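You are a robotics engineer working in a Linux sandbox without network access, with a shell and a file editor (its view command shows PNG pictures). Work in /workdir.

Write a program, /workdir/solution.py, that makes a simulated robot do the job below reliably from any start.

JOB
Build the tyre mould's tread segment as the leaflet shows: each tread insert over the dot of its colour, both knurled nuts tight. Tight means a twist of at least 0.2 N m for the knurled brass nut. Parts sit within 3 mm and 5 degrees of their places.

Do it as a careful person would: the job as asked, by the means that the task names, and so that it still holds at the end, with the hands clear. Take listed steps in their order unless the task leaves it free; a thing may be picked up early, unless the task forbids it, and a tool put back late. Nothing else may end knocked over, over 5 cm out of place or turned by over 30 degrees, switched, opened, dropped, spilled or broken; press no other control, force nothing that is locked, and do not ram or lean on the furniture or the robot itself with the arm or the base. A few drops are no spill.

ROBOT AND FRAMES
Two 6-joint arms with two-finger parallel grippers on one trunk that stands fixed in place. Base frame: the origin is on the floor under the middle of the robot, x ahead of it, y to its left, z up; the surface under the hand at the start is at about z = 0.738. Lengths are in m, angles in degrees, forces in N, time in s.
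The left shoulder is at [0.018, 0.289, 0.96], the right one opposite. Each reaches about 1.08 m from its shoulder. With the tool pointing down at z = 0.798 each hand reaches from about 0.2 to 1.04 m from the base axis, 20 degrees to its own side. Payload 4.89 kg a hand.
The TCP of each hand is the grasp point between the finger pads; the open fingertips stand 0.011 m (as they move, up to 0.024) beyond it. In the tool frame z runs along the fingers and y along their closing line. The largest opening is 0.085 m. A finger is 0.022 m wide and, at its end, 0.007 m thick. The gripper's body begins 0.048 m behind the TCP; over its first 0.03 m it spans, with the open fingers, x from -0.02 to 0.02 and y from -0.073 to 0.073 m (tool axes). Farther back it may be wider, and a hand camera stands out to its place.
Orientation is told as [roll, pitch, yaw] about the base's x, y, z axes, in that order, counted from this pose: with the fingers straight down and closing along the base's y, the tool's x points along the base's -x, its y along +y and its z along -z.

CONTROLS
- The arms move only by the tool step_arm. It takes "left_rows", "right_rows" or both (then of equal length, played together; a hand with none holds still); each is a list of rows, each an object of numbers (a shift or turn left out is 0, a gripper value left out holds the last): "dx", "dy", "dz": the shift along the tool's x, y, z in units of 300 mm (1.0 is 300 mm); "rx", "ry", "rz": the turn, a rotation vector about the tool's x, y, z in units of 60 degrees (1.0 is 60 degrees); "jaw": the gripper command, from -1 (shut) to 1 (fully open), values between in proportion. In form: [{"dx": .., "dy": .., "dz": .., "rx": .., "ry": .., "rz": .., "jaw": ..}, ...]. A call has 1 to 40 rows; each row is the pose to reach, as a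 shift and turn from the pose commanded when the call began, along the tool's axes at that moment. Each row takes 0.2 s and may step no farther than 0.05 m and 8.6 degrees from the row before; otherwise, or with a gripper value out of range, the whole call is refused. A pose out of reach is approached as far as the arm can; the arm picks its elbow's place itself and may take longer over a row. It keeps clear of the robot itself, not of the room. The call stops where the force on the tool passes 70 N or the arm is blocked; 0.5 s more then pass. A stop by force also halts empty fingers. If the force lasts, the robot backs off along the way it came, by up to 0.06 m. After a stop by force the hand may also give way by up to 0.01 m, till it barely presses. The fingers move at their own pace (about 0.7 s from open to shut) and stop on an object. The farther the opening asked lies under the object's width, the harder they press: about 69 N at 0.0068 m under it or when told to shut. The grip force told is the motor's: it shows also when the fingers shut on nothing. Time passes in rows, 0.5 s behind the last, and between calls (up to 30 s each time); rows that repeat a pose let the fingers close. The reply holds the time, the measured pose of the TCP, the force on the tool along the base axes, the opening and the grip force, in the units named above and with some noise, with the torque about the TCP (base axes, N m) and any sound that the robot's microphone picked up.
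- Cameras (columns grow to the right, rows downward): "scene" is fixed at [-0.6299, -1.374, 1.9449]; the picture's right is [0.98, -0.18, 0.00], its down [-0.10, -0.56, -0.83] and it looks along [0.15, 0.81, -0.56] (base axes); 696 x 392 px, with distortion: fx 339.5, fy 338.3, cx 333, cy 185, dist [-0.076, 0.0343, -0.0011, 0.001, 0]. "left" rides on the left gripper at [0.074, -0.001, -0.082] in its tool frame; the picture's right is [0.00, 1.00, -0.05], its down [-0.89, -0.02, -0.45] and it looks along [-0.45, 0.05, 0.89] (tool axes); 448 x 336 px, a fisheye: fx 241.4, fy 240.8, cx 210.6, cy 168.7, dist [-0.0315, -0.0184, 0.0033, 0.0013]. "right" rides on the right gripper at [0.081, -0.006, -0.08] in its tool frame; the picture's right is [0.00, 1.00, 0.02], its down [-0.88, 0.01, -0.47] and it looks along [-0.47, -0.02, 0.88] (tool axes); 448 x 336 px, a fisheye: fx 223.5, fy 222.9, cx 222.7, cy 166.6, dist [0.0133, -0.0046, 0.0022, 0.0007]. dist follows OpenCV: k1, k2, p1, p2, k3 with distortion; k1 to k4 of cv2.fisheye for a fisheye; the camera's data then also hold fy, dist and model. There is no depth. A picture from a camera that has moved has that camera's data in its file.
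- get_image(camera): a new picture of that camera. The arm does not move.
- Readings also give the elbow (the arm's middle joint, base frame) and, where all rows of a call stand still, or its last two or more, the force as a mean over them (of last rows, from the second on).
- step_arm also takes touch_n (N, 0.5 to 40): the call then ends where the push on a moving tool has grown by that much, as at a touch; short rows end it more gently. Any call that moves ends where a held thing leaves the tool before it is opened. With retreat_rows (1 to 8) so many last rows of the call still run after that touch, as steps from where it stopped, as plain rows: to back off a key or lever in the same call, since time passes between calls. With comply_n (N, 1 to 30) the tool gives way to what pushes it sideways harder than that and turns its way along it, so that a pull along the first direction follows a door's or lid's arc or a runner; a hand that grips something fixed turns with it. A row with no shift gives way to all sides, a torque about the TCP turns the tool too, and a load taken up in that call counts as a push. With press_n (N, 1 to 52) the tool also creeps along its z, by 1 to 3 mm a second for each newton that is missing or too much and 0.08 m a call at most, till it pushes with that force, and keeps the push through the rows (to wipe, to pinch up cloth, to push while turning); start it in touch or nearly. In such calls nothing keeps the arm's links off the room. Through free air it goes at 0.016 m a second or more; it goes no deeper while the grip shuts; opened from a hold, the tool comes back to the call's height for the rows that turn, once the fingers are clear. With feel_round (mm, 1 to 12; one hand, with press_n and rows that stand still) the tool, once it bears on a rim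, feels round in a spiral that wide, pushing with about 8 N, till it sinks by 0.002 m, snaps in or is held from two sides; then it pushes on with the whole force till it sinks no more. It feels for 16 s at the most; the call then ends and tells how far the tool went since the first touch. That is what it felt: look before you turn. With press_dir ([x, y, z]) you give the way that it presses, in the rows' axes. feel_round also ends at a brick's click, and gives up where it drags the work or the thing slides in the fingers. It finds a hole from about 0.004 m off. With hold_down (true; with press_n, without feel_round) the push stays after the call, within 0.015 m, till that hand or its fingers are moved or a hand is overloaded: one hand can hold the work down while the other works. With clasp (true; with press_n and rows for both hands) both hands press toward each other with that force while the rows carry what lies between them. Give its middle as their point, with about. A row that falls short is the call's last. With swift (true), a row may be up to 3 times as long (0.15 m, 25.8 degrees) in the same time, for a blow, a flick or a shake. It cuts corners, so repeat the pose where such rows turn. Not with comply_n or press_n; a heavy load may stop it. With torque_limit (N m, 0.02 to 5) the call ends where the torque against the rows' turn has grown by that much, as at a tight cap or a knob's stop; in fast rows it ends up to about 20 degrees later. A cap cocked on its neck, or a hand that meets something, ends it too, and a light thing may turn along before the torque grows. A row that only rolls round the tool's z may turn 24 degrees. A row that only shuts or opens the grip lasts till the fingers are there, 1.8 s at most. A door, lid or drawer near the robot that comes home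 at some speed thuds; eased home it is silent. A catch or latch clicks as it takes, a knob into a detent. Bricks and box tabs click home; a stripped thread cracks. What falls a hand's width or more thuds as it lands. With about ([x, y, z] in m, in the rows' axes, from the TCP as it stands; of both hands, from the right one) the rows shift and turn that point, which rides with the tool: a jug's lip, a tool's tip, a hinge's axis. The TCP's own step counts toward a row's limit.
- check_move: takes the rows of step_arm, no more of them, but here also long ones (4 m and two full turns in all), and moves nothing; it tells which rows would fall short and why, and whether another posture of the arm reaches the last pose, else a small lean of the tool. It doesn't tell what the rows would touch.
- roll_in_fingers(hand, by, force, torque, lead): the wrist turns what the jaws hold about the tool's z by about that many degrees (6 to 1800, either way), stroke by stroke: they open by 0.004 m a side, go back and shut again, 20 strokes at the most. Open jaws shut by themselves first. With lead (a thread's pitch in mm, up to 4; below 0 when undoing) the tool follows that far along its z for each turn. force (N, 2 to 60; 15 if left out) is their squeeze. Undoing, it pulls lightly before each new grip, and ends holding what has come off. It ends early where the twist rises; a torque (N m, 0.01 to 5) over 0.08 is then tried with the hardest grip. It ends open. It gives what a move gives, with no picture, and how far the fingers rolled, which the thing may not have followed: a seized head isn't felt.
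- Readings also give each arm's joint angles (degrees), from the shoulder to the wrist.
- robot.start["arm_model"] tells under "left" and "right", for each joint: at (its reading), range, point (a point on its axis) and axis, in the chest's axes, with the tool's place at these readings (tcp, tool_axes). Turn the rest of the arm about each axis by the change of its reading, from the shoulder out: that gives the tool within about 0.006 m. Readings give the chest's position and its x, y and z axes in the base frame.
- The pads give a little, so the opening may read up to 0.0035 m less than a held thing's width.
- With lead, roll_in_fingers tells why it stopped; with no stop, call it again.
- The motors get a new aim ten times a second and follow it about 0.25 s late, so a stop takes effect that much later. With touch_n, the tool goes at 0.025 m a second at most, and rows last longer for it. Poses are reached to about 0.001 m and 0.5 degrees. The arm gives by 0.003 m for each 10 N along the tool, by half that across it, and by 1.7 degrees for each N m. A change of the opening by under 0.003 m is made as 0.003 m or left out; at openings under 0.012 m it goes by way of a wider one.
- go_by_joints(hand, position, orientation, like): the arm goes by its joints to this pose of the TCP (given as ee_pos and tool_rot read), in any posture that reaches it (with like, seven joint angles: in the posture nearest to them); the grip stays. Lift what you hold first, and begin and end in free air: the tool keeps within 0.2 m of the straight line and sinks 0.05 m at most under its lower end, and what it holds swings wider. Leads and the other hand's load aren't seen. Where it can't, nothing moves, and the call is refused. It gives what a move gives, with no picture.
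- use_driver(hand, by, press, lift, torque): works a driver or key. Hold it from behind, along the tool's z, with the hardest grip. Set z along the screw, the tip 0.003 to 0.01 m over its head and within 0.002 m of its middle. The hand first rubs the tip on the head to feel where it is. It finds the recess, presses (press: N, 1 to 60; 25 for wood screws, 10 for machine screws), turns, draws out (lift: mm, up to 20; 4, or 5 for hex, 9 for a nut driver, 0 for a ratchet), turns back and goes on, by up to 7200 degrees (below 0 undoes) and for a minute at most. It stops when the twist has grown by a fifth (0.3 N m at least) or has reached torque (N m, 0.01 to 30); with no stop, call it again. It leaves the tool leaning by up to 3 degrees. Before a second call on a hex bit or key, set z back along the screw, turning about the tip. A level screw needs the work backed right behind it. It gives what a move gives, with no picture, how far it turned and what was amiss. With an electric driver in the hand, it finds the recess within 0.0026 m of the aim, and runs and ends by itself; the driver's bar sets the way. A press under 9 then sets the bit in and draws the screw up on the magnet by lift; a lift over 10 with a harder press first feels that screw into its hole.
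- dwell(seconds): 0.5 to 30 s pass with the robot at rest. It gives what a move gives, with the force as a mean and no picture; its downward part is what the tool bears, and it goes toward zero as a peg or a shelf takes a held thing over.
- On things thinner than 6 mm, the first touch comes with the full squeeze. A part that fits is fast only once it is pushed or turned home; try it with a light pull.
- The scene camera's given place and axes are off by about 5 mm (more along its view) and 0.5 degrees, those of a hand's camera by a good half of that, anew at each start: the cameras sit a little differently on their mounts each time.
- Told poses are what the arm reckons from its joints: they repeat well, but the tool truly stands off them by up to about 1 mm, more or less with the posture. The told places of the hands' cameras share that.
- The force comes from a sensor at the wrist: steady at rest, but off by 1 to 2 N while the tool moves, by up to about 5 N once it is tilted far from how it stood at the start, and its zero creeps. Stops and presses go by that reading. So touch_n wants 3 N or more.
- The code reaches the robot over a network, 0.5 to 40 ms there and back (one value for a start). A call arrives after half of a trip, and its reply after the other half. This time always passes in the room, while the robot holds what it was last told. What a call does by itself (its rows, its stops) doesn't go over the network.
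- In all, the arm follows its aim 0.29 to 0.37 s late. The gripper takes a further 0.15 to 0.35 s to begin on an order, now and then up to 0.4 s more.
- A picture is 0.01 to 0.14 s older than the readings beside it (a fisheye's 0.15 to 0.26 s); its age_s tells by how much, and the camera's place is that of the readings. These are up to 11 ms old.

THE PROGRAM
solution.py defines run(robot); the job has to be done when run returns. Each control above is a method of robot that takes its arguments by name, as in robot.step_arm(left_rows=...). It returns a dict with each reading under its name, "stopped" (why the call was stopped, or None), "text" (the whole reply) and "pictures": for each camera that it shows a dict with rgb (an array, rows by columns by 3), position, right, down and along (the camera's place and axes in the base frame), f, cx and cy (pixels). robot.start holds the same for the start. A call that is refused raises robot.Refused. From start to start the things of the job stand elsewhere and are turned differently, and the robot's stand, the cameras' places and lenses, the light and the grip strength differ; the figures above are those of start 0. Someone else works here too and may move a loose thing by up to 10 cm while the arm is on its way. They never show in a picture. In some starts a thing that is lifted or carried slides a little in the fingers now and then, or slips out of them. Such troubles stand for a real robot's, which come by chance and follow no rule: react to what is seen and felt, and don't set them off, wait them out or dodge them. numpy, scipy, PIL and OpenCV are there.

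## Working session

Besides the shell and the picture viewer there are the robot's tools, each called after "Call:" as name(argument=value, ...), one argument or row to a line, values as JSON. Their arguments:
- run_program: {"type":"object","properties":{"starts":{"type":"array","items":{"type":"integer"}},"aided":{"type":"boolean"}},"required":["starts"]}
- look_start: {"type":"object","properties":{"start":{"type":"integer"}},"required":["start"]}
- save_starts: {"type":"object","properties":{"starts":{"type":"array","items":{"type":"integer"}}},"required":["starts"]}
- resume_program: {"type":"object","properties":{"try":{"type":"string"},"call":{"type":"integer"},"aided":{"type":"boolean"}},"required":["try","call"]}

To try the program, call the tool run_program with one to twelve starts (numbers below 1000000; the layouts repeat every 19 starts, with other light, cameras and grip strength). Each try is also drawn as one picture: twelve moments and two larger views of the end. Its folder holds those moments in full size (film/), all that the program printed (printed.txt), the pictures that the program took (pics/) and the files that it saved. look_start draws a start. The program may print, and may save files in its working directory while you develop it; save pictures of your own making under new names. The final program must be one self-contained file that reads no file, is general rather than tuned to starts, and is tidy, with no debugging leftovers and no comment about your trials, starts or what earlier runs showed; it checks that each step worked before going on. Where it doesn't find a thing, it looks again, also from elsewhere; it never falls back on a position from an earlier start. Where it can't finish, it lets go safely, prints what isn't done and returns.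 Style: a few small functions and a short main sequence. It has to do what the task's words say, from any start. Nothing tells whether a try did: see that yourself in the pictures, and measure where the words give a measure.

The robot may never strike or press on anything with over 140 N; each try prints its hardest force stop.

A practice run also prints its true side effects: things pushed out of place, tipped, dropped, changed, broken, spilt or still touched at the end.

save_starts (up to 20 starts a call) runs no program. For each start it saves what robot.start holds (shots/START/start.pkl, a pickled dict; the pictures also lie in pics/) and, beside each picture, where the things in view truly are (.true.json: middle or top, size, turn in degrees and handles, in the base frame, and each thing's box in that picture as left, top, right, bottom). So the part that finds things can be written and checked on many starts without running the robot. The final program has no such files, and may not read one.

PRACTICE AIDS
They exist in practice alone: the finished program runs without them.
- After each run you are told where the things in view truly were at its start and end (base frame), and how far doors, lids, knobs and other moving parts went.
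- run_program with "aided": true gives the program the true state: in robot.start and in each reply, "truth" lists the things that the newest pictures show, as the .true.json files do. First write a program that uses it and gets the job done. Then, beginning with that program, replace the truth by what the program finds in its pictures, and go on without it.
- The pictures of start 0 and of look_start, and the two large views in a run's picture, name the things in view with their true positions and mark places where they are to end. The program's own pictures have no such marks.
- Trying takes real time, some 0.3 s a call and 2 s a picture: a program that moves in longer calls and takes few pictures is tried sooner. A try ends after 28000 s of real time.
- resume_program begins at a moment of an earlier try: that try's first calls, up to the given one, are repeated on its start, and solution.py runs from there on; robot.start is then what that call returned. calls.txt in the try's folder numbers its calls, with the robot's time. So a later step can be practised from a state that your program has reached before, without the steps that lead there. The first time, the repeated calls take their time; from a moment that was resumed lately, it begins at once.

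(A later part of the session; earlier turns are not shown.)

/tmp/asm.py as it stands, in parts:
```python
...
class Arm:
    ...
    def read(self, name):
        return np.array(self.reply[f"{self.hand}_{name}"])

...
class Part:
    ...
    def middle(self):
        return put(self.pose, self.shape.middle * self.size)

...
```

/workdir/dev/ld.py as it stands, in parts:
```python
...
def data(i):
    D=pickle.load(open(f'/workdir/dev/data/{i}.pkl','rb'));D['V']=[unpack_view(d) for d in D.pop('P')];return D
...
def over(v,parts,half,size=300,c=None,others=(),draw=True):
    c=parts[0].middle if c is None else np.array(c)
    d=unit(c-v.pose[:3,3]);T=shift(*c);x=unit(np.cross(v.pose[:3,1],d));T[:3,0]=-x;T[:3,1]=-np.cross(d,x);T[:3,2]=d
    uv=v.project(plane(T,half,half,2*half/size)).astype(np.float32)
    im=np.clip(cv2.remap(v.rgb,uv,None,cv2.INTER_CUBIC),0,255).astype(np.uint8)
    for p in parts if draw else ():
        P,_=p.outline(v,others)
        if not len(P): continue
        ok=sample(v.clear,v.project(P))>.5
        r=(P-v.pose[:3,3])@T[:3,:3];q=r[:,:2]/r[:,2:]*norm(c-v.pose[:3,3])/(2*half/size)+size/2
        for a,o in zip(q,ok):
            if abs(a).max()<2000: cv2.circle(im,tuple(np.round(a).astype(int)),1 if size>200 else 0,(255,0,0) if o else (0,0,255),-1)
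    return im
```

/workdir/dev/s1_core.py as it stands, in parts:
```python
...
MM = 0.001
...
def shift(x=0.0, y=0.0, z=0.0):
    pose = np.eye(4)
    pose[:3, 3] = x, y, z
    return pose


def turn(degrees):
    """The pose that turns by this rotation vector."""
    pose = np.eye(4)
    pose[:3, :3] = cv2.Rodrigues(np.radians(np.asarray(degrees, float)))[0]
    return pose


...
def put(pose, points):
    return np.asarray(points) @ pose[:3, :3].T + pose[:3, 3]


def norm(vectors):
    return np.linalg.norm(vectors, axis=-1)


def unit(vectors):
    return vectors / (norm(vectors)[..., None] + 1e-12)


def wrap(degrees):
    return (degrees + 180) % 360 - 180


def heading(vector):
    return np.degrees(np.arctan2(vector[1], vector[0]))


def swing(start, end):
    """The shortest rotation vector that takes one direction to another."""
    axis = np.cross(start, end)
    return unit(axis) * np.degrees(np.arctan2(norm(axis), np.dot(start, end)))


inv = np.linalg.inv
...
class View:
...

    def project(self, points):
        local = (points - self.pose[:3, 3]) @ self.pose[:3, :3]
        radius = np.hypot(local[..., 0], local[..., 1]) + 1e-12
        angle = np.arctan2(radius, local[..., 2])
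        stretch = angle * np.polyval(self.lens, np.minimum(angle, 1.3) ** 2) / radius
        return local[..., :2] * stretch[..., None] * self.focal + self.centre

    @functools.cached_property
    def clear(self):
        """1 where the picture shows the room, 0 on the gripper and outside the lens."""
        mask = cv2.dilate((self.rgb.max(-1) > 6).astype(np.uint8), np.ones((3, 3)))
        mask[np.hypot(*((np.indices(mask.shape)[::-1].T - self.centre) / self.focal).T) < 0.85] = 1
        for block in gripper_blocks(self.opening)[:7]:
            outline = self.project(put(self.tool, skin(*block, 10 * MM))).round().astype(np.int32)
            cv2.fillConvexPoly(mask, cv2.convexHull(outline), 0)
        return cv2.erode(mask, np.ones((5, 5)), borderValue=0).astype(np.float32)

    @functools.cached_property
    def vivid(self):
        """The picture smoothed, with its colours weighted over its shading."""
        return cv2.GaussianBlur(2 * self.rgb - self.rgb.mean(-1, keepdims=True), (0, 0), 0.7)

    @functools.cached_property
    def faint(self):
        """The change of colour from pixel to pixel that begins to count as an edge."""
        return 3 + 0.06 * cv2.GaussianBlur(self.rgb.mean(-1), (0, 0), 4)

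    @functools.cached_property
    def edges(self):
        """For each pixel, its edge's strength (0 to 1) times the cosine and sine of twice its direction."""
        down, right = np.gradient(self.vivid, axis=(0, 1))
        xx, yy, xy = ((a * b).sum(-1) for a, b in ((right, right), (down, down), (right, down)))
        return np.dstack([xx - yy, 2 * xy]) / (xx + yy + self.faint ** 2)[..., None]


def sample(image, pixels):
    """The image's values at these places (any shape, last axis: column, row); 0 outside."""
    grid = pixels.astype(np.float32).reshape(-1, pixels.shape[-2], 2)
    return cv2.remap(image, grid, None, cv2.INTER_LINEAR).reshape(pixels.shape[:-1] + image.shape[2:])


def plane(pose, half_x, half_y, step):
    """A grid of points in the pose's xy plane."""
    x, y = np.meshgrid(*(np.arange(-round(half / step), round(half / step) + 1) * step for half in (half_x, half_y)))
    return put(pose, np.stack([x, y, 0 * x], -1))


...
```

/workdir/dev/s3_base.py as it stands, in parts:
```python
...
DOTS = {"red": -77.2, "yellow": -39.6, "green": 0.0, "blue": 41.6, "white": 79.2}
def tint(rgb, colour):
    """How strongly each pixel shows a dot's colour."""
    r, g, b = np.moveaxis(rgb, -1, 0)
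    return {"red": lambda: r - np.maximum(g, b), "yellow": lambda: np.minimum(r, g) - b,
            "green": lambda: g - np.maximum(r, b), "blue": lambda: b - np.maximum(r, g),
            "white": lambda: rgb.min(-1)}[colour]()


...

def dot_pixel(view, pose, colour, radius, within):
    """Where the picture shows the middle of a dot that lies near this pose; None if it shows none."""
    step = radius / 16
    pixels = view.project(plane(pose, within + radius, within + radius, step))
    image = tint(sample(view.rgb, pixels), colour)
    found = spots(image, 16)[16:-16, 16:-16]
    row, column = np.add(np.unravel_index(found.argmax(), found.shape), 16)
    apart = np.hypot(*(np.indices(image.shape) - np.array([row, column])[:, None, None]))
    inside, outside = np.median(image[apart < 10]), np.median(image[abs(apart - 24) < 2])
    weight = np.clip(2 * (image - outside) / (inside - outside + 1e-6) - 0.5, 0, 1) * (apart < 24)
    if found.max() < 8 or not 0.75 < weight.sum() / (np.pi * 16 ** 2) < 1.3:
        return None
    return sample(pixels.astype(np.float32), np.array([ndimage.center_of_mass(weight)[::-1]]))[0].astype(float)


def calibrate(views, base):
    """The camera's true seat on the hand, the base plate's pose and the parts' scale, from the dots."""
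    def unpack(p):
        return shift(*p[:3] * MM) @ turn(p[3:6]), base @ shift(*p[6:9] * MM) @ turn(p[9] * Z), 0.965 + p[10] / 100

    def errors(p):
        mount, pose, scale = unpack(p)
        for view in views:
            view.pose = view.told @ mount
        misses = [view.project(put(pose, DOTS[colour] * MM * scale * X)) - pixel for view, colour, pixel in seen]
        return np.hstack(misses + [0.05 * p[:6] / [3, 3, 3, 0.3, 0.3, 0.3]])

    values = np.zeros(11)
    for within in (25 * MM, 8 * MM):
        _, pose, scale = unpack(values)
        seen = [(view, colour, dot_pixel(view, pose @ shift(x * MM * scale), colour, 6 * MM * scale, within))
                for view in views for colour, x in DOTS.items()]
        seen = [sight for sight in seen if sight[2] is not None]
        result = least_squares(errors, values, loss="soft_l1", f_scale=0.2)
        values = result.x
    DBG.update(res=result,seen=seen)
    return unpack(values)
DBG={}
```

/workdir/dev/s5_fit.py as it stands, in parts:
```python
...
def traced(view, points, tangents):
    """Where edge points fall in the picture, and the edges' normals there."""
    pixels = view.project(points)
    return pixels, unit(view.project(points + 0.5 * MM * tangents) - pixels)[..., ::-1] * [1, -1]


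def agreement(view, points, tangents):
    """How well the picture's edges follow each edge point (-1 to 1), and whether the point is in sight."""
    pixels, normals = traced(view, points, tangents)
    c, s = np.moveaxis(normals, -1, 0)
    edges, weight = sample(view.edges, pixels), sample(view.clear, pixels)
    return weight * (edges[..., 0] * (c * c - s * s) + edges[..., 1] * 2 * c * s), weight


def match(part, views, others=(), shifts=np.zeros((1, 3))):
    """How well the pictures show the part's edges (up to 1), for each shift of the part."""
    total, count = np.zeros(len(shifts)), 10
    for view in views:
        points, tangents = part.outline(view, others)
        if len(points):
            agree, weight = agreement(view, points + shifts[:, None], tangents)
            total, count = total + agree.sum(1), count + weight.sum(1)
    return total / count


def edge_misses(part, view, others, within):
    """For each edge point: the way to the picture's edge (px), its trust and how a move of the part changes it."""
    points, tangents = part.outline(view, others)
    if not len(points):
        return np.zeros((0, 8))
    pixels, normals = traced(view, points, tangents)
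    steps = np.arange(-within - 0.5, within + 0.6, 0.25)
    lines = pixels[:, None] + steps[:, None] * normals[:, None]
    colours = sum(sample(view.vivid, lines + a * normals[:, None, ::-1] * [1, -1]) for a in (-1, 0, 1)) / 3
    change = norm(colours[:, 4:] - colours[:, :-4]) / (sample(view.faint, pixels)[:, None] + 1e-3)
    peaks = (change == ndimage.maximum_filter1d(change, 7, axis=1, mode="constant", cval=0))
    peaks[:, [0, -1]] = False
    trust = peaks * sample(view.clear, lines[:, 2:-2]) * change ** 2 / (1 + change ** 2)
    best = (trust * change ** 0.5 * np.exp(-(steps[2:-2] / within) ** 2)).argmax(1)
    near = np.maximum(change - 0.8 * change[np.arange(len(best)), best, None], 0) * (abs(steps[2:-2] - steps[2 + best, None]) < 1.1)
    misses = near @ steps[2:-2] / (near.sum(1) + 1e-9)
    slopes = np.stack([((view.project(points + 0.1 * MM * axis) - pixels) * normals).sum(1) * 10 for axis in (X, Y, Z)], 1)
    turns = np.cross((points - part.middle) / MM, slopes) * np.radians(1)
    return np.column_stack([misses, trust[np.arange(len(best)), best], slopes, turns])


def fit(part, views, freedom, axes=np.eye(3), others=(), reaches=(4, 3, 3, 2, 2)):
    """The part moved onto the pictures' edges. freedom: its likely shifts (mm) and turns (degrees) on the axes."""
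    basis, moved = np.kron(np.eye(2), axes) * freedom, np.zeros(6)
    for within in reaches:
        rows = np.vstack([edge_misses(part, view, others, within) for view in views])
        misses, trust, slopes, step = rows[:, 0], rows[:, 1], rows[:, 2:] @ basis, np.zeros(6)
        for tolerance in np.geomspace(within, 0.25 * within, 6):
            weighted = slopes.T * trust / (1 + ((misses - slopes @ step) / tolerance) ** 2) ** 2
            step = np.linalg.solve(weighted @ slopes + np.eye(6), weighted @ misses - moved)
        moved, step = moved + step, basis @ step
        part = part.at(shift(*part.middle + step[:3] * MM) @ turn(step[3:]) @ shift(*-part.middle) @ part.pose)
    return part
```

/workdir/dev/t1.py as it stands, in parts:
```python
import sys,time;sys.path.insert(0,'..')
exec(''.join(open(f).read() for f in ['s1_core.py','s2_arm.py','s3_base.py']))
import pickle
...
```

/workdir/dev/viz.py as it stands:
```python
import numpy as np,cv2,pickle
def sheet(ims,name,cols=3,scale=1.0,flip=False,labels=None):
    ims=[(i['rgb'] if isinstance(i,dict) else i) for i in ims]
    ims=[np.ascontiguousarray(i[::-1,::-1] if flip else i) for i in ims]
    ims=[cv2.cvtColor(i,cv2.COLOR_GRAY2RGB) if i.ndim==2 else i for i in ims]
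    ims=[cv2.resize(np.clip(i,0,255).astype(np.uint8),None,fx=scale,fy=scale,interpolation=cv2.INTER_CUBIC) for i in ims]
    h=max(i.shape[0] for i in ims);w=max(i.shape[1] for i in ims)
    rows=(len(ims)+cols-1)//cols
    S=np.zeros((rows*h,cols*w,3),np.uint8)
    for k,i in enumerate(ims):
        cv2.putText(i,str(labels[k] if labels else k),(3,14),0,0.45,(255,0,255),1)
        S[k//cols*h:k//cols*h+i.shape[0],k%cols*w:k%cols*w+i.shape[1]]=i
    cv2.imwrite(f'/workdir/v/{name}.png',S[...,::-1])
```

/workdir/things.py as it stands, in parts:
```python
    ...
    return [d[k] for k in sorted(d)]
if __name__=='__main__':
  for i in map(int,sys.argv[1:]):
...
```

View /workdir/v/a.png

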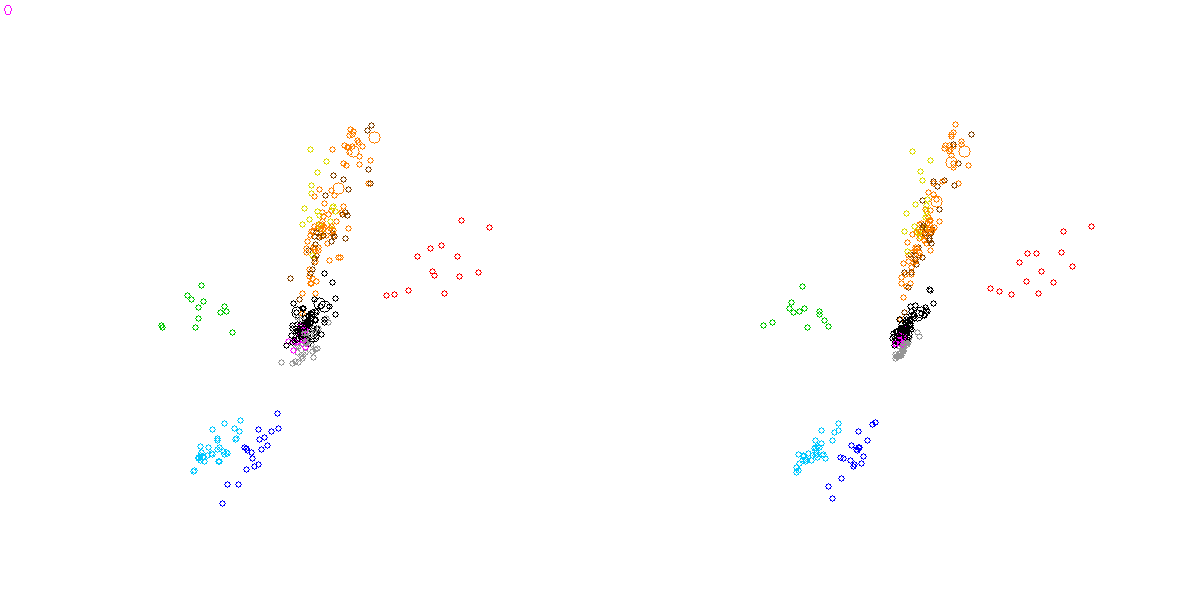

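```bash
cd /workdir/dev; python - <<'E'
s=open('s1_core.py').read()
s=s.replace('''

def sample(image''','''
    @functools.cached_property
    def wide_edges(self):
        return cv2.GaussianBlur(self.edges, (0, 0), 1.3)

    @functools.cached_property
    def odd(self):
        """How unlike both the wooden top and the green felt each pixel is (0 to 1)."""
        logs = np.log(cv2.GaussianBlur(self.rgb, (0, 0), 0.8) + 15)
        r, g, b = logs[self.clear > 0].T
        logs = 3.5 * logs - 2.5 * logs.mean(-1, keepdims=True)
        grounds = [logs[self.clear > 0][shown] for shown in ((r > g) & (r > b + 0.2), (g > r + 0.1) & (g > b - 0.1))]
        unlike = np.min([norm(logs - np.median(ground, 0)) for ground in grounds if len(ground)] + [0 * self.clear + 9], 0)
        return unlike ** 2 / (unlike ** 2 + 0.6 ** 2)


def sample(image''')
open('s1_core.py','w').write(s)
s=open('s3_base.py').read()
s=s.replace('''    DBG.update(res=result,seen=seen)
''','').replace('DBG={}\n','\n')
s=s.replace("put(pose, DOTS[colour] * MM * scale * X)","dot_pose(pose, colour, scale)[:3, 3]").replace("pose @ shift(x * MM * scale), colour, 6","dot_pose(pose, colour, scale), colour, 6").replace("for view in views for colour, x in DOTS.items()]","for view in views for colour in DOTS]")
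s=s.replace('''def dot_pixel(''','''def dot_pose(base, colour, scale):
    return base @ shift(DOTS[colour] * MM * scale, -2 * MM * scale)


def dot_pixel(''')
open('s3_base.py','w').write(s)
E
cat > s4_shapes.py <<'E'
# ---------------------------------------------------------------- the parts' shapes (mm, before scaling)

class Shape:
    """A solid made of an outline (x, z): drawn out along y to a width or, without one, spun about z."""
    FAR = 30.0

    def __init__(self, outline, width=None, marks=(), spacing=3.0):
        outline = np.array(outline, float)
        self.width, self.corner, self.cell = width, outline.min(0) - self.FAR, max(0.5, spacing / 10)
        self.low, self.high = (np.array([x, side * (width or 2 * outline[:, 0].max()) / 2, z])
                               for side, (x, z) in ((-1, outline.min(0)), (1, outline.max(0))))
        self.middle, self.extent = (self.low + self.high) / 2, self.high - self.low
        inside = np.zeros(((np.ptp(outline, axis=0)[::-1] + 2 * self.FAR) / self.cell).astype(int), np.uint8)
        cv2.fillPoly(inside, [((outline - self.corner) / self.cell).round().astype(np.int32)], 1)
        depth = ndimage.distance_transform_edt(inside) - inside - ndimage.distance_transform_edt(1 - inside)
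        self.nearness = np.maximum(depth * self.cell + self.FAR, 0).astype(np.float32)
        edges = [*self.trace(np.insert(outline, 1, 0, 1), spacing), *marks]
        self.points, self.tangents, self.faces, self.others, sharp = np.array(edges).transpose(1, 0, 2)
        self.sharp = sharp.any(1)

    def trace(self, corners, spacing):
        """Points on the edges, each with its tangent, the normals of its two faces and whether it is sharp."""
        for before, start, end in zip(np.roll(corners, 1, 0), corners, np.roll(corners, -1, 0)):
            along, face, last = unit(end - start), np.cross(Y, unit(end - start)), np.cross(Y, unit(start - before))
            line = between(start, end, spacing)
            if self.width:
                yield from ((p + side * self.width / 2, along, face, side, Z) for p in line for side in (Y, -Y))
                across = between(start - self.width / 2 * Y, start + self.width / 2 * Y, spacing)
                yield from ((p, Y, face, last, Z) for p in across if face @ last < 0.9)
            elif start[0] > 0:
                count, flat = max(20, round(2 * np.pi * start[0] / spacing)), max(abs(face[2]), abs(last[2])) > 0.99
                for spin in (turn(360 * i / count * Z)[:3, :3] for i in range(count)):
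                    yield spin @ start, spin @ Y, spin @ face, spin @ last, Z * flat
                for a, p in itertools.product(range(0, 360, 20), line if end[0] > 0 else ()):
                    left, spin, right = (turn((a + b) * Z)[:3, :3] for b in (-10, 0, 10))
                    yield spin @ p, spin @ along, left @ face, right @ face, 0 * Z

    def distance(self, points):
        x, y, z = np.moveaxis(points, -1, 0)
        flat = np.stack([x if self.width else np.hypot(x, y), z], -1)
        gap = self.FAR - sample(self.nearness, (flat - self.corner) / self.cell)
        return np.maximum(gap, abs(y) - self.width / 2) if self.width else gap


def between(start, end, spacing):
    count = round(norm(end - start) / spacing)
    return [start + (end - start) * (i + 0.5) / count for i in range(count)]


def ring(centre, radius, normal=Z):
    """The edge of a hole or a dot."""
    spins = [(turn(swing(Z, normal)) @ turn(a * Z))[:3, :3] for a in range(0, 360, 30)]
    return [(centre + radius * spin @ X, spin @ Y, normal, normal, Z) for spin in spins]


def spun(*half, **options):
    return Shape(list(half) + [(-r, z) for r, z in half[::-1]], **options)


def slab(length, width, height):
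    return Shape([(-length / 2, -height), (length / 2, -height), (length / 2, 0), (-length / 2, 0)], width, spacing=10)


def tread(x):
    """The height of the tread's curved floor over the carrier."""
    return 20.1 + x ** 2 / 625


def insert_shape(colour, length, ribs_from, ribs_to):
    def on_top(x, y=0, above=0.5):
        return np.array([x, y, tread(DOTS[colour] + x) + above])

    normal = unit(np.cross(on_top(1) - on_top(-1), Y))
    marks = ring(on_top(DOT_SHIFTS[colour]), 3.7, normal) + ring(on_top(0), 5.1, normal) * (colour != "green")
    ribs = [((ribs_from, 13.3), (ribs_to, 13.3))] + [((x, 16), (x + 6.5, 25)) for x in (ribs_from + 4.5, ribs_to - 10)]
    for side, rib in itertools.product((-1, 1), ribs):
        start, end = (on_top(x, side * y, 3) for x, y in rib)
        marks += [(point + flank * np.cross(Z, unit(end - start)), unit(end - start), normal, normal, Z)
                  for point in between(start, end, 5) for flank in (-1.6, 1.6)]
    top = [on_top(x, 0, 0)[::2] for x in np.linspace(length / 2, -length / 2, 5)]
    return Shape([(-length / 2, 0), (length / 2, 0)] + top, 54, marks)


DOT_SHIFTS = {"red": 12, "yellow": 10.5, "green": 0, "blue": 10.5, "white": -11.8}
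SHAPES = {
    "red": insert_shape("red", 42, -10.5, 20),
    "yellow": insert_shape("yellow", 32, -15, 15),
    "green": insert_shape("green", 46, -22, 22),
    "blue": insert_shape("blue", 36, -17, 17),
    "white": insert_shape("white", 38, -18, 8),
    "pin": spun((3.6, 0), (4.75, 1.5), (4.75, 15.7), (6, 15.7), (6, 25.5), (5.3, 27), spacing=2),
    "dowel": spun((3.5, 0), (5, 2), (5, 26), (3.5, 28), spacing=2),
    "plate": Shape([(-98, 0), (98, 0)] + [(x, 33.2 + x * x / 586) for x in np.linspace(98, -98, 13)], 18, spacing=5),
    "clamp": Shape([(-20, 0), (19.5, 0), (19.5, 44.4), (-28.5, 44.4), (-28.5, 37), (-20, 32)], 52, ring(44.4 * Z, 4.4)),
    "nut": spun((9, 0), (9, 4), (14.5, 4), (14.5, 14.7), marks=ring(14.7 * Z, 4.2) + ring(0 * Z, 4.2, -Z)),
    "carrier": slab(290, 110, 22), "stud": spun((4, 0), (4, 54)), "rack": slab(156, 70, 16),
    "board": slab(720, 270, 12), "table": slab(2000, 2000, 10),
    "leaflet": Shape([(0, 0), (193, 0), (175, 265)], 420, spacing=15)}
COLOURS = {**{colour: colour for colour in DOTS}, "white": "grey", "dowel": "grey", "clamp": "grey",
           "pin": "yellow", "nut": "yellow", "plate": "blue"}


class Part:
    """A shape at a pose, at the kit's scale."""

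    def __init__(self, kind, pose, scale):
        self.kind, self.pose, self.scale, self.shape, self.size = kind, pose, scale, SHAPES[kind], scale * MM
        self.middle, self.score = put(pose, self.shape.middle * self.size), 0.0

    def at(self, pose):
        return Part(self.kind, pose, self.scale)

    @property
    def points(self):
        return put(self.pose, self.shape.points * self.size)

    def distance(self, points):
        return self.shape.distance(put(inv(self.pose), points) / self.size) * self.size

    def outline(self, view, screens=()):
        """Points on the edges that face the camera and are not behind the screens, and their tangents."""
        shape, camera = self.shape, view.pose[:3, 3]
        sight = unit(put(inv(self.pose), camera) - shape.points * self.size)
        one, two = (shape.faces * sight).sum(1), (shape.others * sight).sum(1)
        shown = np.where(shape.sharp, np.maximum(one, two) > 0.1, one * two < 0)
        points, tangents = self.points[shown], shape.tangents[shown] @ self.pose[:3, :3].T
        if not screens:
            return points, tangents
        rays = points + unit(camera - points) * np.array([1, 2.5, 5, 8, 12, 17, 23, 30, 38, 48])[:, None, None] * MM
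        free = np.all([part.distance(rays).min(0) > -0.4 * MM for part in screens], 0)
        return points[free], tangents[free]


E
python - <<'E'
s=open('s5_fit.py').read()
a=s.index('def agreement');b=s.index('def edge_misses')
s=s[:a]+'''def agreement(edges, pixels, normals):
    """How well the picture's edges follow these edge points: up to 1 for each, summed."""
    c, s = normals.T
    wanted = np.stack([c * c - s * s, 2 * c * s], -1).astype(np.float32)
    return sample(edges, pixels).reshape(pixels.shape[:-2] + (-1,)) @ wanted.ravel()


def slide(part, views, shifts):
    """The part at that one of the shifts where its edges agree best with the pictures."""
    total, count = np.zeros(len(shifts)), 10
    for view in views:
        points, tangents = part.outline(view)
        points, tangents = (a[::len(points) // 110 + 1] for a in (points, tangents))
        pixels, normals = traced(view, points, tangents)
        slopes = (view.project(points + MM * np.eye(3)[:, None]) - pixels) / MM
        moved = pixels.astype(np.float32) + np.tensordot(shifts.astype(np.float32), slopes.astype(np.float32), 1)
        total, count = total + agreement(view.wide_edges, moved, normals), count + len(points)
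    best = part.at(shift(*shifts[total.argmax()]) @ part.pose)
    best.score = total.max() / count
    return best


def likeness(part, views, others=()):
    """How well the pictures show the part: up to 1 for its edges, less where its colour is missing."""
    total, count, colours = 0.0, 10, []
    mark = part.middle + Z * (part.points[:, 2].max() - part.middle[2]) * (0.3 if part.kind == "plate" else 0.9)
    mark = mark + part.pose[:3, 0] * 9 * MM * (part.kind in ("nut", "clamp"))
    if part.kind in DOTS:
        x = DOT_SHIFTS[part.kind]
        mark = put(part.pose, np.array([x, 0, tread(DOTS[part.kind] + x)]) * part.size)
    for view in views:
        pixels, normals = traced(view, *part.outline(view, [part, *others]))
        total, count = total + agreement(view.edges, pixels, normals), count + sample(view.clear, pixels).sum()
        pixels = view.project(mark + 1.5 * MM * np.array([X, Y, -X, -Y]))
        colours += list(sample(view.rgb, pixels)[sample(view.clear, pixels) > 0.5])
    colours = np.reshape(colours, (-1, 3))
    weights = np.clip(255 - colours.min(1), 1, 80)
    colour = weights @ np.log(colours + 10) / (weights.sum() + 1e-6)
    return total / count - 0.5 * np.clip(0.3 - tint(colour, COLOURS[part.kind]), 0, 0.3)


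'''+s[b:]
s=s.replace("part.outline(view, others)","part.outline(view, [part, *others])")
s=s.replace('''        part = part.at(shift(*part.middle + step[:3] * MM) @ turn(step[3:]) @ shift(*-part.middle) @ part.pose)
''','''        part = part.at(shift(*part.middle + step[:3] * MM) @ turn(step[3:]) @ shift(*-part.middle) @ part.pose)
    part.score = likeness(part, views, others)
''')
open('s5_fit.py','w').write(s)
s=open('s3_base.py').read()
s=s.replace('''"white": lambda: rgb.min(-1)}''','''"white": lambda: rgb.min(-1), "grey": lambda: 0.55 - np.ptp(rgb, axis=-1)}''')
open('s3_base.py','w').write(s)
s=open('s1_core.py').read()
s=s.replace("return np.dstack([xx - yy, 2 * xy]) / (xx + yy + self.faint ** 2)[..., None]","return np.dstack([xx - yy, 2 * xy]) * (self.clear / (xx + yy + self.faint ** 2))[..., None]")
s=s.replace('''    grid = pixels.astype''','''    if not pixels.size:
        return np.zeros(pixels.shape[:-1] + image.shape[2:])
    grid = pixels.astype''')
open('s1_core.py','w').write(s)
E
sed -i 's/P,_=p.outline(v,others)/P,_=p.outline(v,[p,*others])/' ld.py
cat > s6_bench.py <<'E'
# ---------------------------------------------------------------- what lies on the bench

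FAMILIES = {("plate",): (196, 18), (*DOTS, "clamp"): (54, 40), ("nut",): (26, 24), ("pin", "dowel"): (14, 10)}
SURE, LIKELY = 0.45, 0.3


def family_of(kind):
    return next(family for family in FAMILIES if kind in family)


def patch(length, width, yaw, aside=0):
    """A filter that averages over a turned rectangle (pixels)."""
    x, y, _ = np.moveaxis(plane(turn(-yaw * Z), 0.6 * length + 12, 0.6 * length + 12, 1), -1, 0)
    kernel = np.clip(length / 2 + 0.5 - abs(x), 0, 1) * np.clip(width / 2 + 0.5 - abs(y - aside), 0, 1)
    return kernel / kernel.sum()


def rest_poses(kind, size, toppled):
    """The poses in which a part can rest on a plane, with its middle over the origin."""
    shape = SHAPES[kind]
    tips = [90 * Y, 180 * Y] + [-90 * Y, 90 * X, -90 * X] * bool(shape.width) if toppled else [0 * Y]
    for tip in map(turn, tips):
        extent = abs(tip[:3, :3]) @ shape.extent
        count = round(0.6 * norm(extent[:2])) + 4 if shape.width or abs(tip[2, 2]) < 0.5 else 1
        for yaw in np.arange(count) * 360 / count:
            yield shift(z=extent[2] / 2 * size) @ turn(yaw * Z) @ tip @ shift(*-shape.middle * size)


class Bench:
    """The fixed things, the parts that are in place and the loose ones, as the pictures have shown them."""
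    STEP = 2 * MM

    def __init__(self, base, scale):
        self.base, self.scale, self.size = base, scale, scale * MM
        places = [("table", 0, 0, -34), ("board", 0, -25, -22), ("carrier", 0, 0, 0), ("rack", 270, -25, -6),
                  ("stud", -120, 0, 0), ("stud", 120, 0, 0)]
        self.table, self.board, *self.fixed = (Part(kind, base @ shift(*np.multiply(place, self.size)), scale)
                                               for kind, *place in places)
        self.placed, self.loose = [], []
        self.grid = plane(self.table.pose @ shift(0.015, 0.04), 0.52, 0.29, self.STEP)

    def near(self, point, within=0.06):
        return [part for part in self.fixed + self.placed + self.loose if norm(part.points - point).min() < within]

    def ground(self, points):
        """The points moved onto the table, the board, the carrier or the rack."""
        height = np.full(points.shape[:-1], self.table.pose[2, 3])
        for part in (self.board, *self.fixed[:2]):
            over = (abs(put(inv(part.pose), points)) < part.shape.high * self.size)[..., :2].all(-1)
            height = np.where(over, part.pose[2, 3], height)
        return points + (height - points[..., 2])[..., None] * Z

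    def overlay(self, views, images, points):
        """What the images show at these points, averaged in favour of the nearest cameras."""
        total, count = 0.0, 0.05
        for view, image in zip(views, images):
            pixels = view.project(points)
            weight = sample(view.clear, pixels) * (0.3 / norm(points - view.pose[:3, 3])) ** 4
            total, count = total + weight * sample(image, pixels), count + weight
        return (total / count).astype(np.float32)

    def find_leaflet(self, views):
        """The leaflet's stand, from the line where its pale sheet meets the table."""
        pale = self.overlay(views, [(v.rgb[..., 2] + 9) / (v.rgb.max(-1) + 9) for v in views], self.grid)
        behind = put(inv(self.base), self.grid)[..., 1] > 125 * self.size
        steps = {yaw: cv2.filter2D(pale, -1, patch(210, 2, yaw, 1.5) - patch(210, 2, yaw, -1.5)) * behind
                 for yaw in np.arange(-30, 30.1, 1.0)}
        yaw = max(steps, key=lambda yaw: steps[yaw].max())
        foot = self.grid.reshape(-1, 3)[steps[yaw].argmax()]
        return Part("leaflet", shift(*foot) @ turn((heading(self.base[:, 1]) + yaw) * Z), 1.0)

    def supports(self, point, length):
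        """The planes that a part here may rest on; at the board's edge it may lean from there to the table."""
        yield shift(*self.ground(point))
        local, step = put(inv(self.board.pose), point), self.board.shape.extent[2] * self.size
        beyond = abs(local[:2]) - self.board.shape.high[:2] * self.size
        for axis in np.flatnonzero((beyond > -0.3 * length) & (beyond.max() < 0.6 * length)):
            outward, slope = self.board.pose[:3, axis] * np.sign(local[axis]), step / (0.5 * length + step)
            height = self.board.pose[2, 3] - slope * beyond[axis]
            yield shift(*point[:2], height) @ turn(swing(Z, Z + slope * outward))
        if abs(beyond.max()) < 0.4 * length:
            yield shift(*self.ground(point) + np.sign(beyond.max()) * step * Z)

    def identify(self, point, kinds, views, within):
        """For each of the kinds, the part near this point that the pictures show best; the best one first."""
        views = sorted((v for v in views if sample(v.clear, v.project(point[None]))[0] > 0.5),
                       key=lambda v: norm(v.pose[:3, 3] - point))[:6]
        shifts = plane(np.eye(4), within, within, 2.2 * MM).reshape(-1, 3)
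        shifts, others, found = shifts[norm(shifts) < within], self.near(point), []
        for toppled in (False, True) if views else ():
            for kind in kinds:
                for support in self.supports(point, SHAPES[kind].extent.max() * self.size):
                    tries = [slide(Part(kind, support @ pose, self.scale), views[:3], shifts @ support[:3, :3].T)
                             for pose in rest_poses(kind, self.size, toppled)]
                    loose = 1 if support[2, 2] > 0.999 else 6
                    found += [fit(part, views, [2, 2, 0.3 * loose, 0.4 * loose, 0.4 * loose, 3], support[:3, :3], others)
                              for part in best_first(tries)[:2]]
            if best_first(found)[0].score > SURE and SHAPES[kinds[0]].width:
                break
        return best_first(found)

    def find_parts(self, views, missing):
        """Searches the pictures for the missing parts, the large ones first."""
        points, self.loose = self.ground(self.grid) + 8 * MM * Z, []
        odd = self.overlay(views, [view.odd for view in views], points)
        for family, (length, width) in FAMILIES.items():
            wanted = [kind for kind in missing if kind in family]
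            free = np.all([part.distance(points - 10 * MM * Z * (part in self.fixed[:2])) > 2 * MM
                           for part in self.fixed + self.placed + self.loose], 0)
            image, size = odd * free, np.array([length, width]) * self.size / self.STEP
            blobs = np.max([cv2.filter2D(image, -1, patch(*size, yaw)) - 0.8 * cv2.filter2D(odd, -1, patch(*size + 8, yaw))
                            for yaw in range(0, 180, 3 if length > 100 else 15)], 0)
            peaks = free & (blobs == ndimage.maximum_filter(blobs, int(size[1]) | 1)) & (blobs > 0.05)
            for point in points[peaks][np.argsort(-blobs[peaks])][:len(wanted) + 8]:
                if sum(part.kind in family and part.score > SURE for part in self.loose) >= len(wanted):
                    break
                if all(part.distance(point[None]) > 2 * MM for part in self.loose):
                    found = self.identify(point, sorted(set(wanted)), views, (7 + length ** 0.5) * MM)
                    DBG.append((point, found))
                    self.loose += [part for part in found[:1] if part.score > LIKELY]


def best_first(parts):
    return sorted(parts, key=lambda part: -part.score)
DBG=[]

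E
cat > t15.py <<'E'
from ld import *
cv2.setNumThreads(1)
ALL=list(DOTS)+['pin','dowel']*4+['plate','clamp','nut']*2
def report(i,D,b,t0):
    T=[t for t in D['truth'] if kind(t) in COLOURS];out=[];used=set();mn={}
    for pt,F in DBG:
        if not F: continue
        p=F[0];t=min(T,key=lambda t:norm(t['centre']-p.middle));d=norm(t['centre']-p.middle)*1000
        tilt=np.degrees(np.arccos(np.clip(p.pose[2,2],-1,1)));dy=abs(wrap((heading(p.pose[:,0])-t['yaw'])*(2 if p.kind=='plate' else 1))) if p.shape.width else 0
        if p.kind=='dowel': tilt=min(tilt,180-tilt)
        ok=d<3.5 and kind(t)==p.kind and abs(tilt-t['tilt'])<8 and dy<7
        if ok and p.score>LIKELY: used.add(id(t));mn[p.kind if p.kind not in DOTS else 'ins']=min(mn.get(p.kind if p.kind not in DOTS else 'ins',1),round(float(p.score),2))
        elif p.score>.25 or ok: out.append(f"{'ok' if ok else 'BAD'} {p.kind} {p.score:.2f} t{tilt:.0f} [{kind(t)} t{t['tilt']} d{d:.0f} y{dy:.0f}]")
    print(i,f'{time.time()-t0:.0f}s',' '.join(f'{k}{v}' for k,v in mn.items()),out,['MISS '+kind(t)+str(t['tilt']) for t in T if id(t) not in used],flush=True)
if __name__=='__main__':
  for i in map(int,sys.argv[1:]):
    D=data(i);t0=time.time();b=Bench(D['B'],D['k']);V=[v for v in D['V'] if v.tag=='survey'];DBG.clear()
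    lf=b.find_leaflet(V);b.fixed.append(lf)
    for t in D['truth']:
        if 'leaflet' in t['name']:
            e=np.append((put(inv(lf.pose),t['centre'])*1000-lf.shape.middle).round(),round(wrap(t['yaw']+90-heading(lf.pose[:,0]))))
            if abs(e).max()>5: print('leaflet',e)
    b.find_parts(V,ALL);report(i,D,b,t0)
E
export OMP_NUM_THREADS=1 OPENBLAS_NUM_THREADS=1; python t15.py 0 1 & python t15.py 16 17; wait
```

```text
0 19s plate0.86 ins0.51 clamp0.73 nut0.79 pin0.48 dowel0.48 ['BAD clamp 0.46 t180 [clamp t0 d8 y0]', 'BAD red 0.41 t0 [red t13 d6 y0]', 'BAD dowel 0.35 t90 [pin t86 d1 y0]', 'BAD dowel 0.43 t0 [clamp t0 d33 y0]', 'BAD dowel 0.43 t90 [clamp t0 d171 y0]'] ['MISS red13', 'MISS pin86']
16 27s plate0.81 clamp0.76 ins0.48 nut0.87 pin0.51 dowel0.42 ['BAD clamp 0.51 t180 [clamp t0 d8 y179]', 'BAD white 0.27 t90 [plate t0 d73 y84]', 'BAD white 0.44 t180 [white t0 d1 y180]', 'BAD white 0.50 t90 [white t0 d240 y168]', 'BAD dowel 0.27 t90 [plate t0 d23 y0]', 'BAD dowel 0.29 t90 [plate t0 d35 y0]'] ['MISS white0', 'MISS plate0', 'MISS clamp0']
1 20s plate0.74 ins0.48 clamp0.76 nut0.89 pin0.52 dowel0.56 ['BAD clamp 0.49 t14 [clamp t0 d5 y1]', 'BAD clamp 0.37 t90 [clamp t0 d10 y91]', 'BAD nut 0.39 t90 [nut t90 d4 y0]', 'BAD nut 0.26 t90 [pin t0 d9 y0]', 'BAD nut 0.28 t90 [dowel t0 d18 y0]', 'BAD nut 0.27 t0 [green t0 d21 y0]'] ['MISS clamp0', 'MISS nut90']
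17 40s plate0.74 clamp0.7 ins0.43 nut0.68 pin0.67 dowel0.38 ['BAD white 0.40 t90 [clamp t0 d19 y92]', 'BAD white 0.30 t90 [clamp t0 d20 y173]', 'BAD yellow 0.25 t90 [plate t0 d68 y6]', 'BAD clamp 0.25 t90 [red t20 d203 y54]', 'BAD dowel 0.36 t90 [pin t86 d1 y0]', 'BAD dowel 0.42 t90 [pin t86 d2 y0]', 'BAD dowel 0.54 t0 [plate t0 d87 y0]', 'BAD dowel 0.26 t90 [plate t0 d86 y0]', 'BAD dowel 0.26 t90 [plate t0 d41 y0]'] ['MISS pin86', 'MISS pin86']
```

```bash
cd /workdir/dev; cat > t16.py <<'E'
from t15 import *
ims=[];L=[]
for a in sys.argv[1:]:
    i,kd,n=a.split(':');D=data(int(i));b=Bench(D['B'],D['k']);V=[v for v in D['V'] if v.tag=='survey']
    t=sorted([t for t in D['truth'] if kind(t)==kd],key=lambda t:-t['tilt'])[int(n)];c=np.array(t['centre'])
    F=b.identify(c,family_of(kd),V,.008);print(a,[(p.kind,round(float(p.score),2),round(np.degrees(np.arccos(p.pose[2,2])))) for p in F[:8]])
    V=sorted((v for v in V if sample(v.clear, v.project(c[None]))[0] > 0.5),key=lambda v: norm(v.pose[:3, 3] - c))[:6]
    for v in V: ims.append(over(v,[F[0]],.045 if F[0].shape.width else .025,200));L.append(f'{a} {likeness(F[0],[v]):.2f}')
    while len(ims)%6: ims.append(ims[-1]*0);L.append('')
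sheet(ims,'a',6,labels=L)
E
python t16.py 0:pin:0 17:pin:0 1:nut:0 16:white:0 17:dowel:0
```

```text
0:pin:0 [('dowel', 0.35, 90), ('dowel', 0.35, 90), ('pin', 0.27, 90), ('pin', 0.26, 90), ('pin', 0.09, 0), ('dowel', -0.07, 0)]
17:pin:0 [('dowel', 0.41, 90), ('dowel', 0.41, 90), ('dowel', 0.26, 68), ('dowel', 0.25, 112), ('pin', 0.23, 90), ('pin', 0.22, 65), ('pin', 0.22, 65), ('pin', 0.14, 180)]
1:nut:0 [('nut', 0.39, 90), ('nut', 0.39, 90), ('nut', 0.32, 26), ('nut', 0.32, 156), ('nut', 0.26, 0), ('nut', 0.18, 65)]
16:white:0 [('white', 0.46, 180), ('white', 0.44, 0), ('white', 0.44, 0), ('white', 0.37, 90), ('red', 0.28, 180), ('red', 0.28, 180), ('clamp', 0.26, 0), ('yellow', 0.25, 180)]
17:dowel:0 [('dowel', 0.39, 90), ('dowel', 0.39, 90), ('dowel', 0.28, 65), ('dowel', 0.28, 115), ('pin', 0.2, 65), ('pin', 0.19, 67), ('pin', 0.15, 90), ('pin', 0.14, 90)]
```

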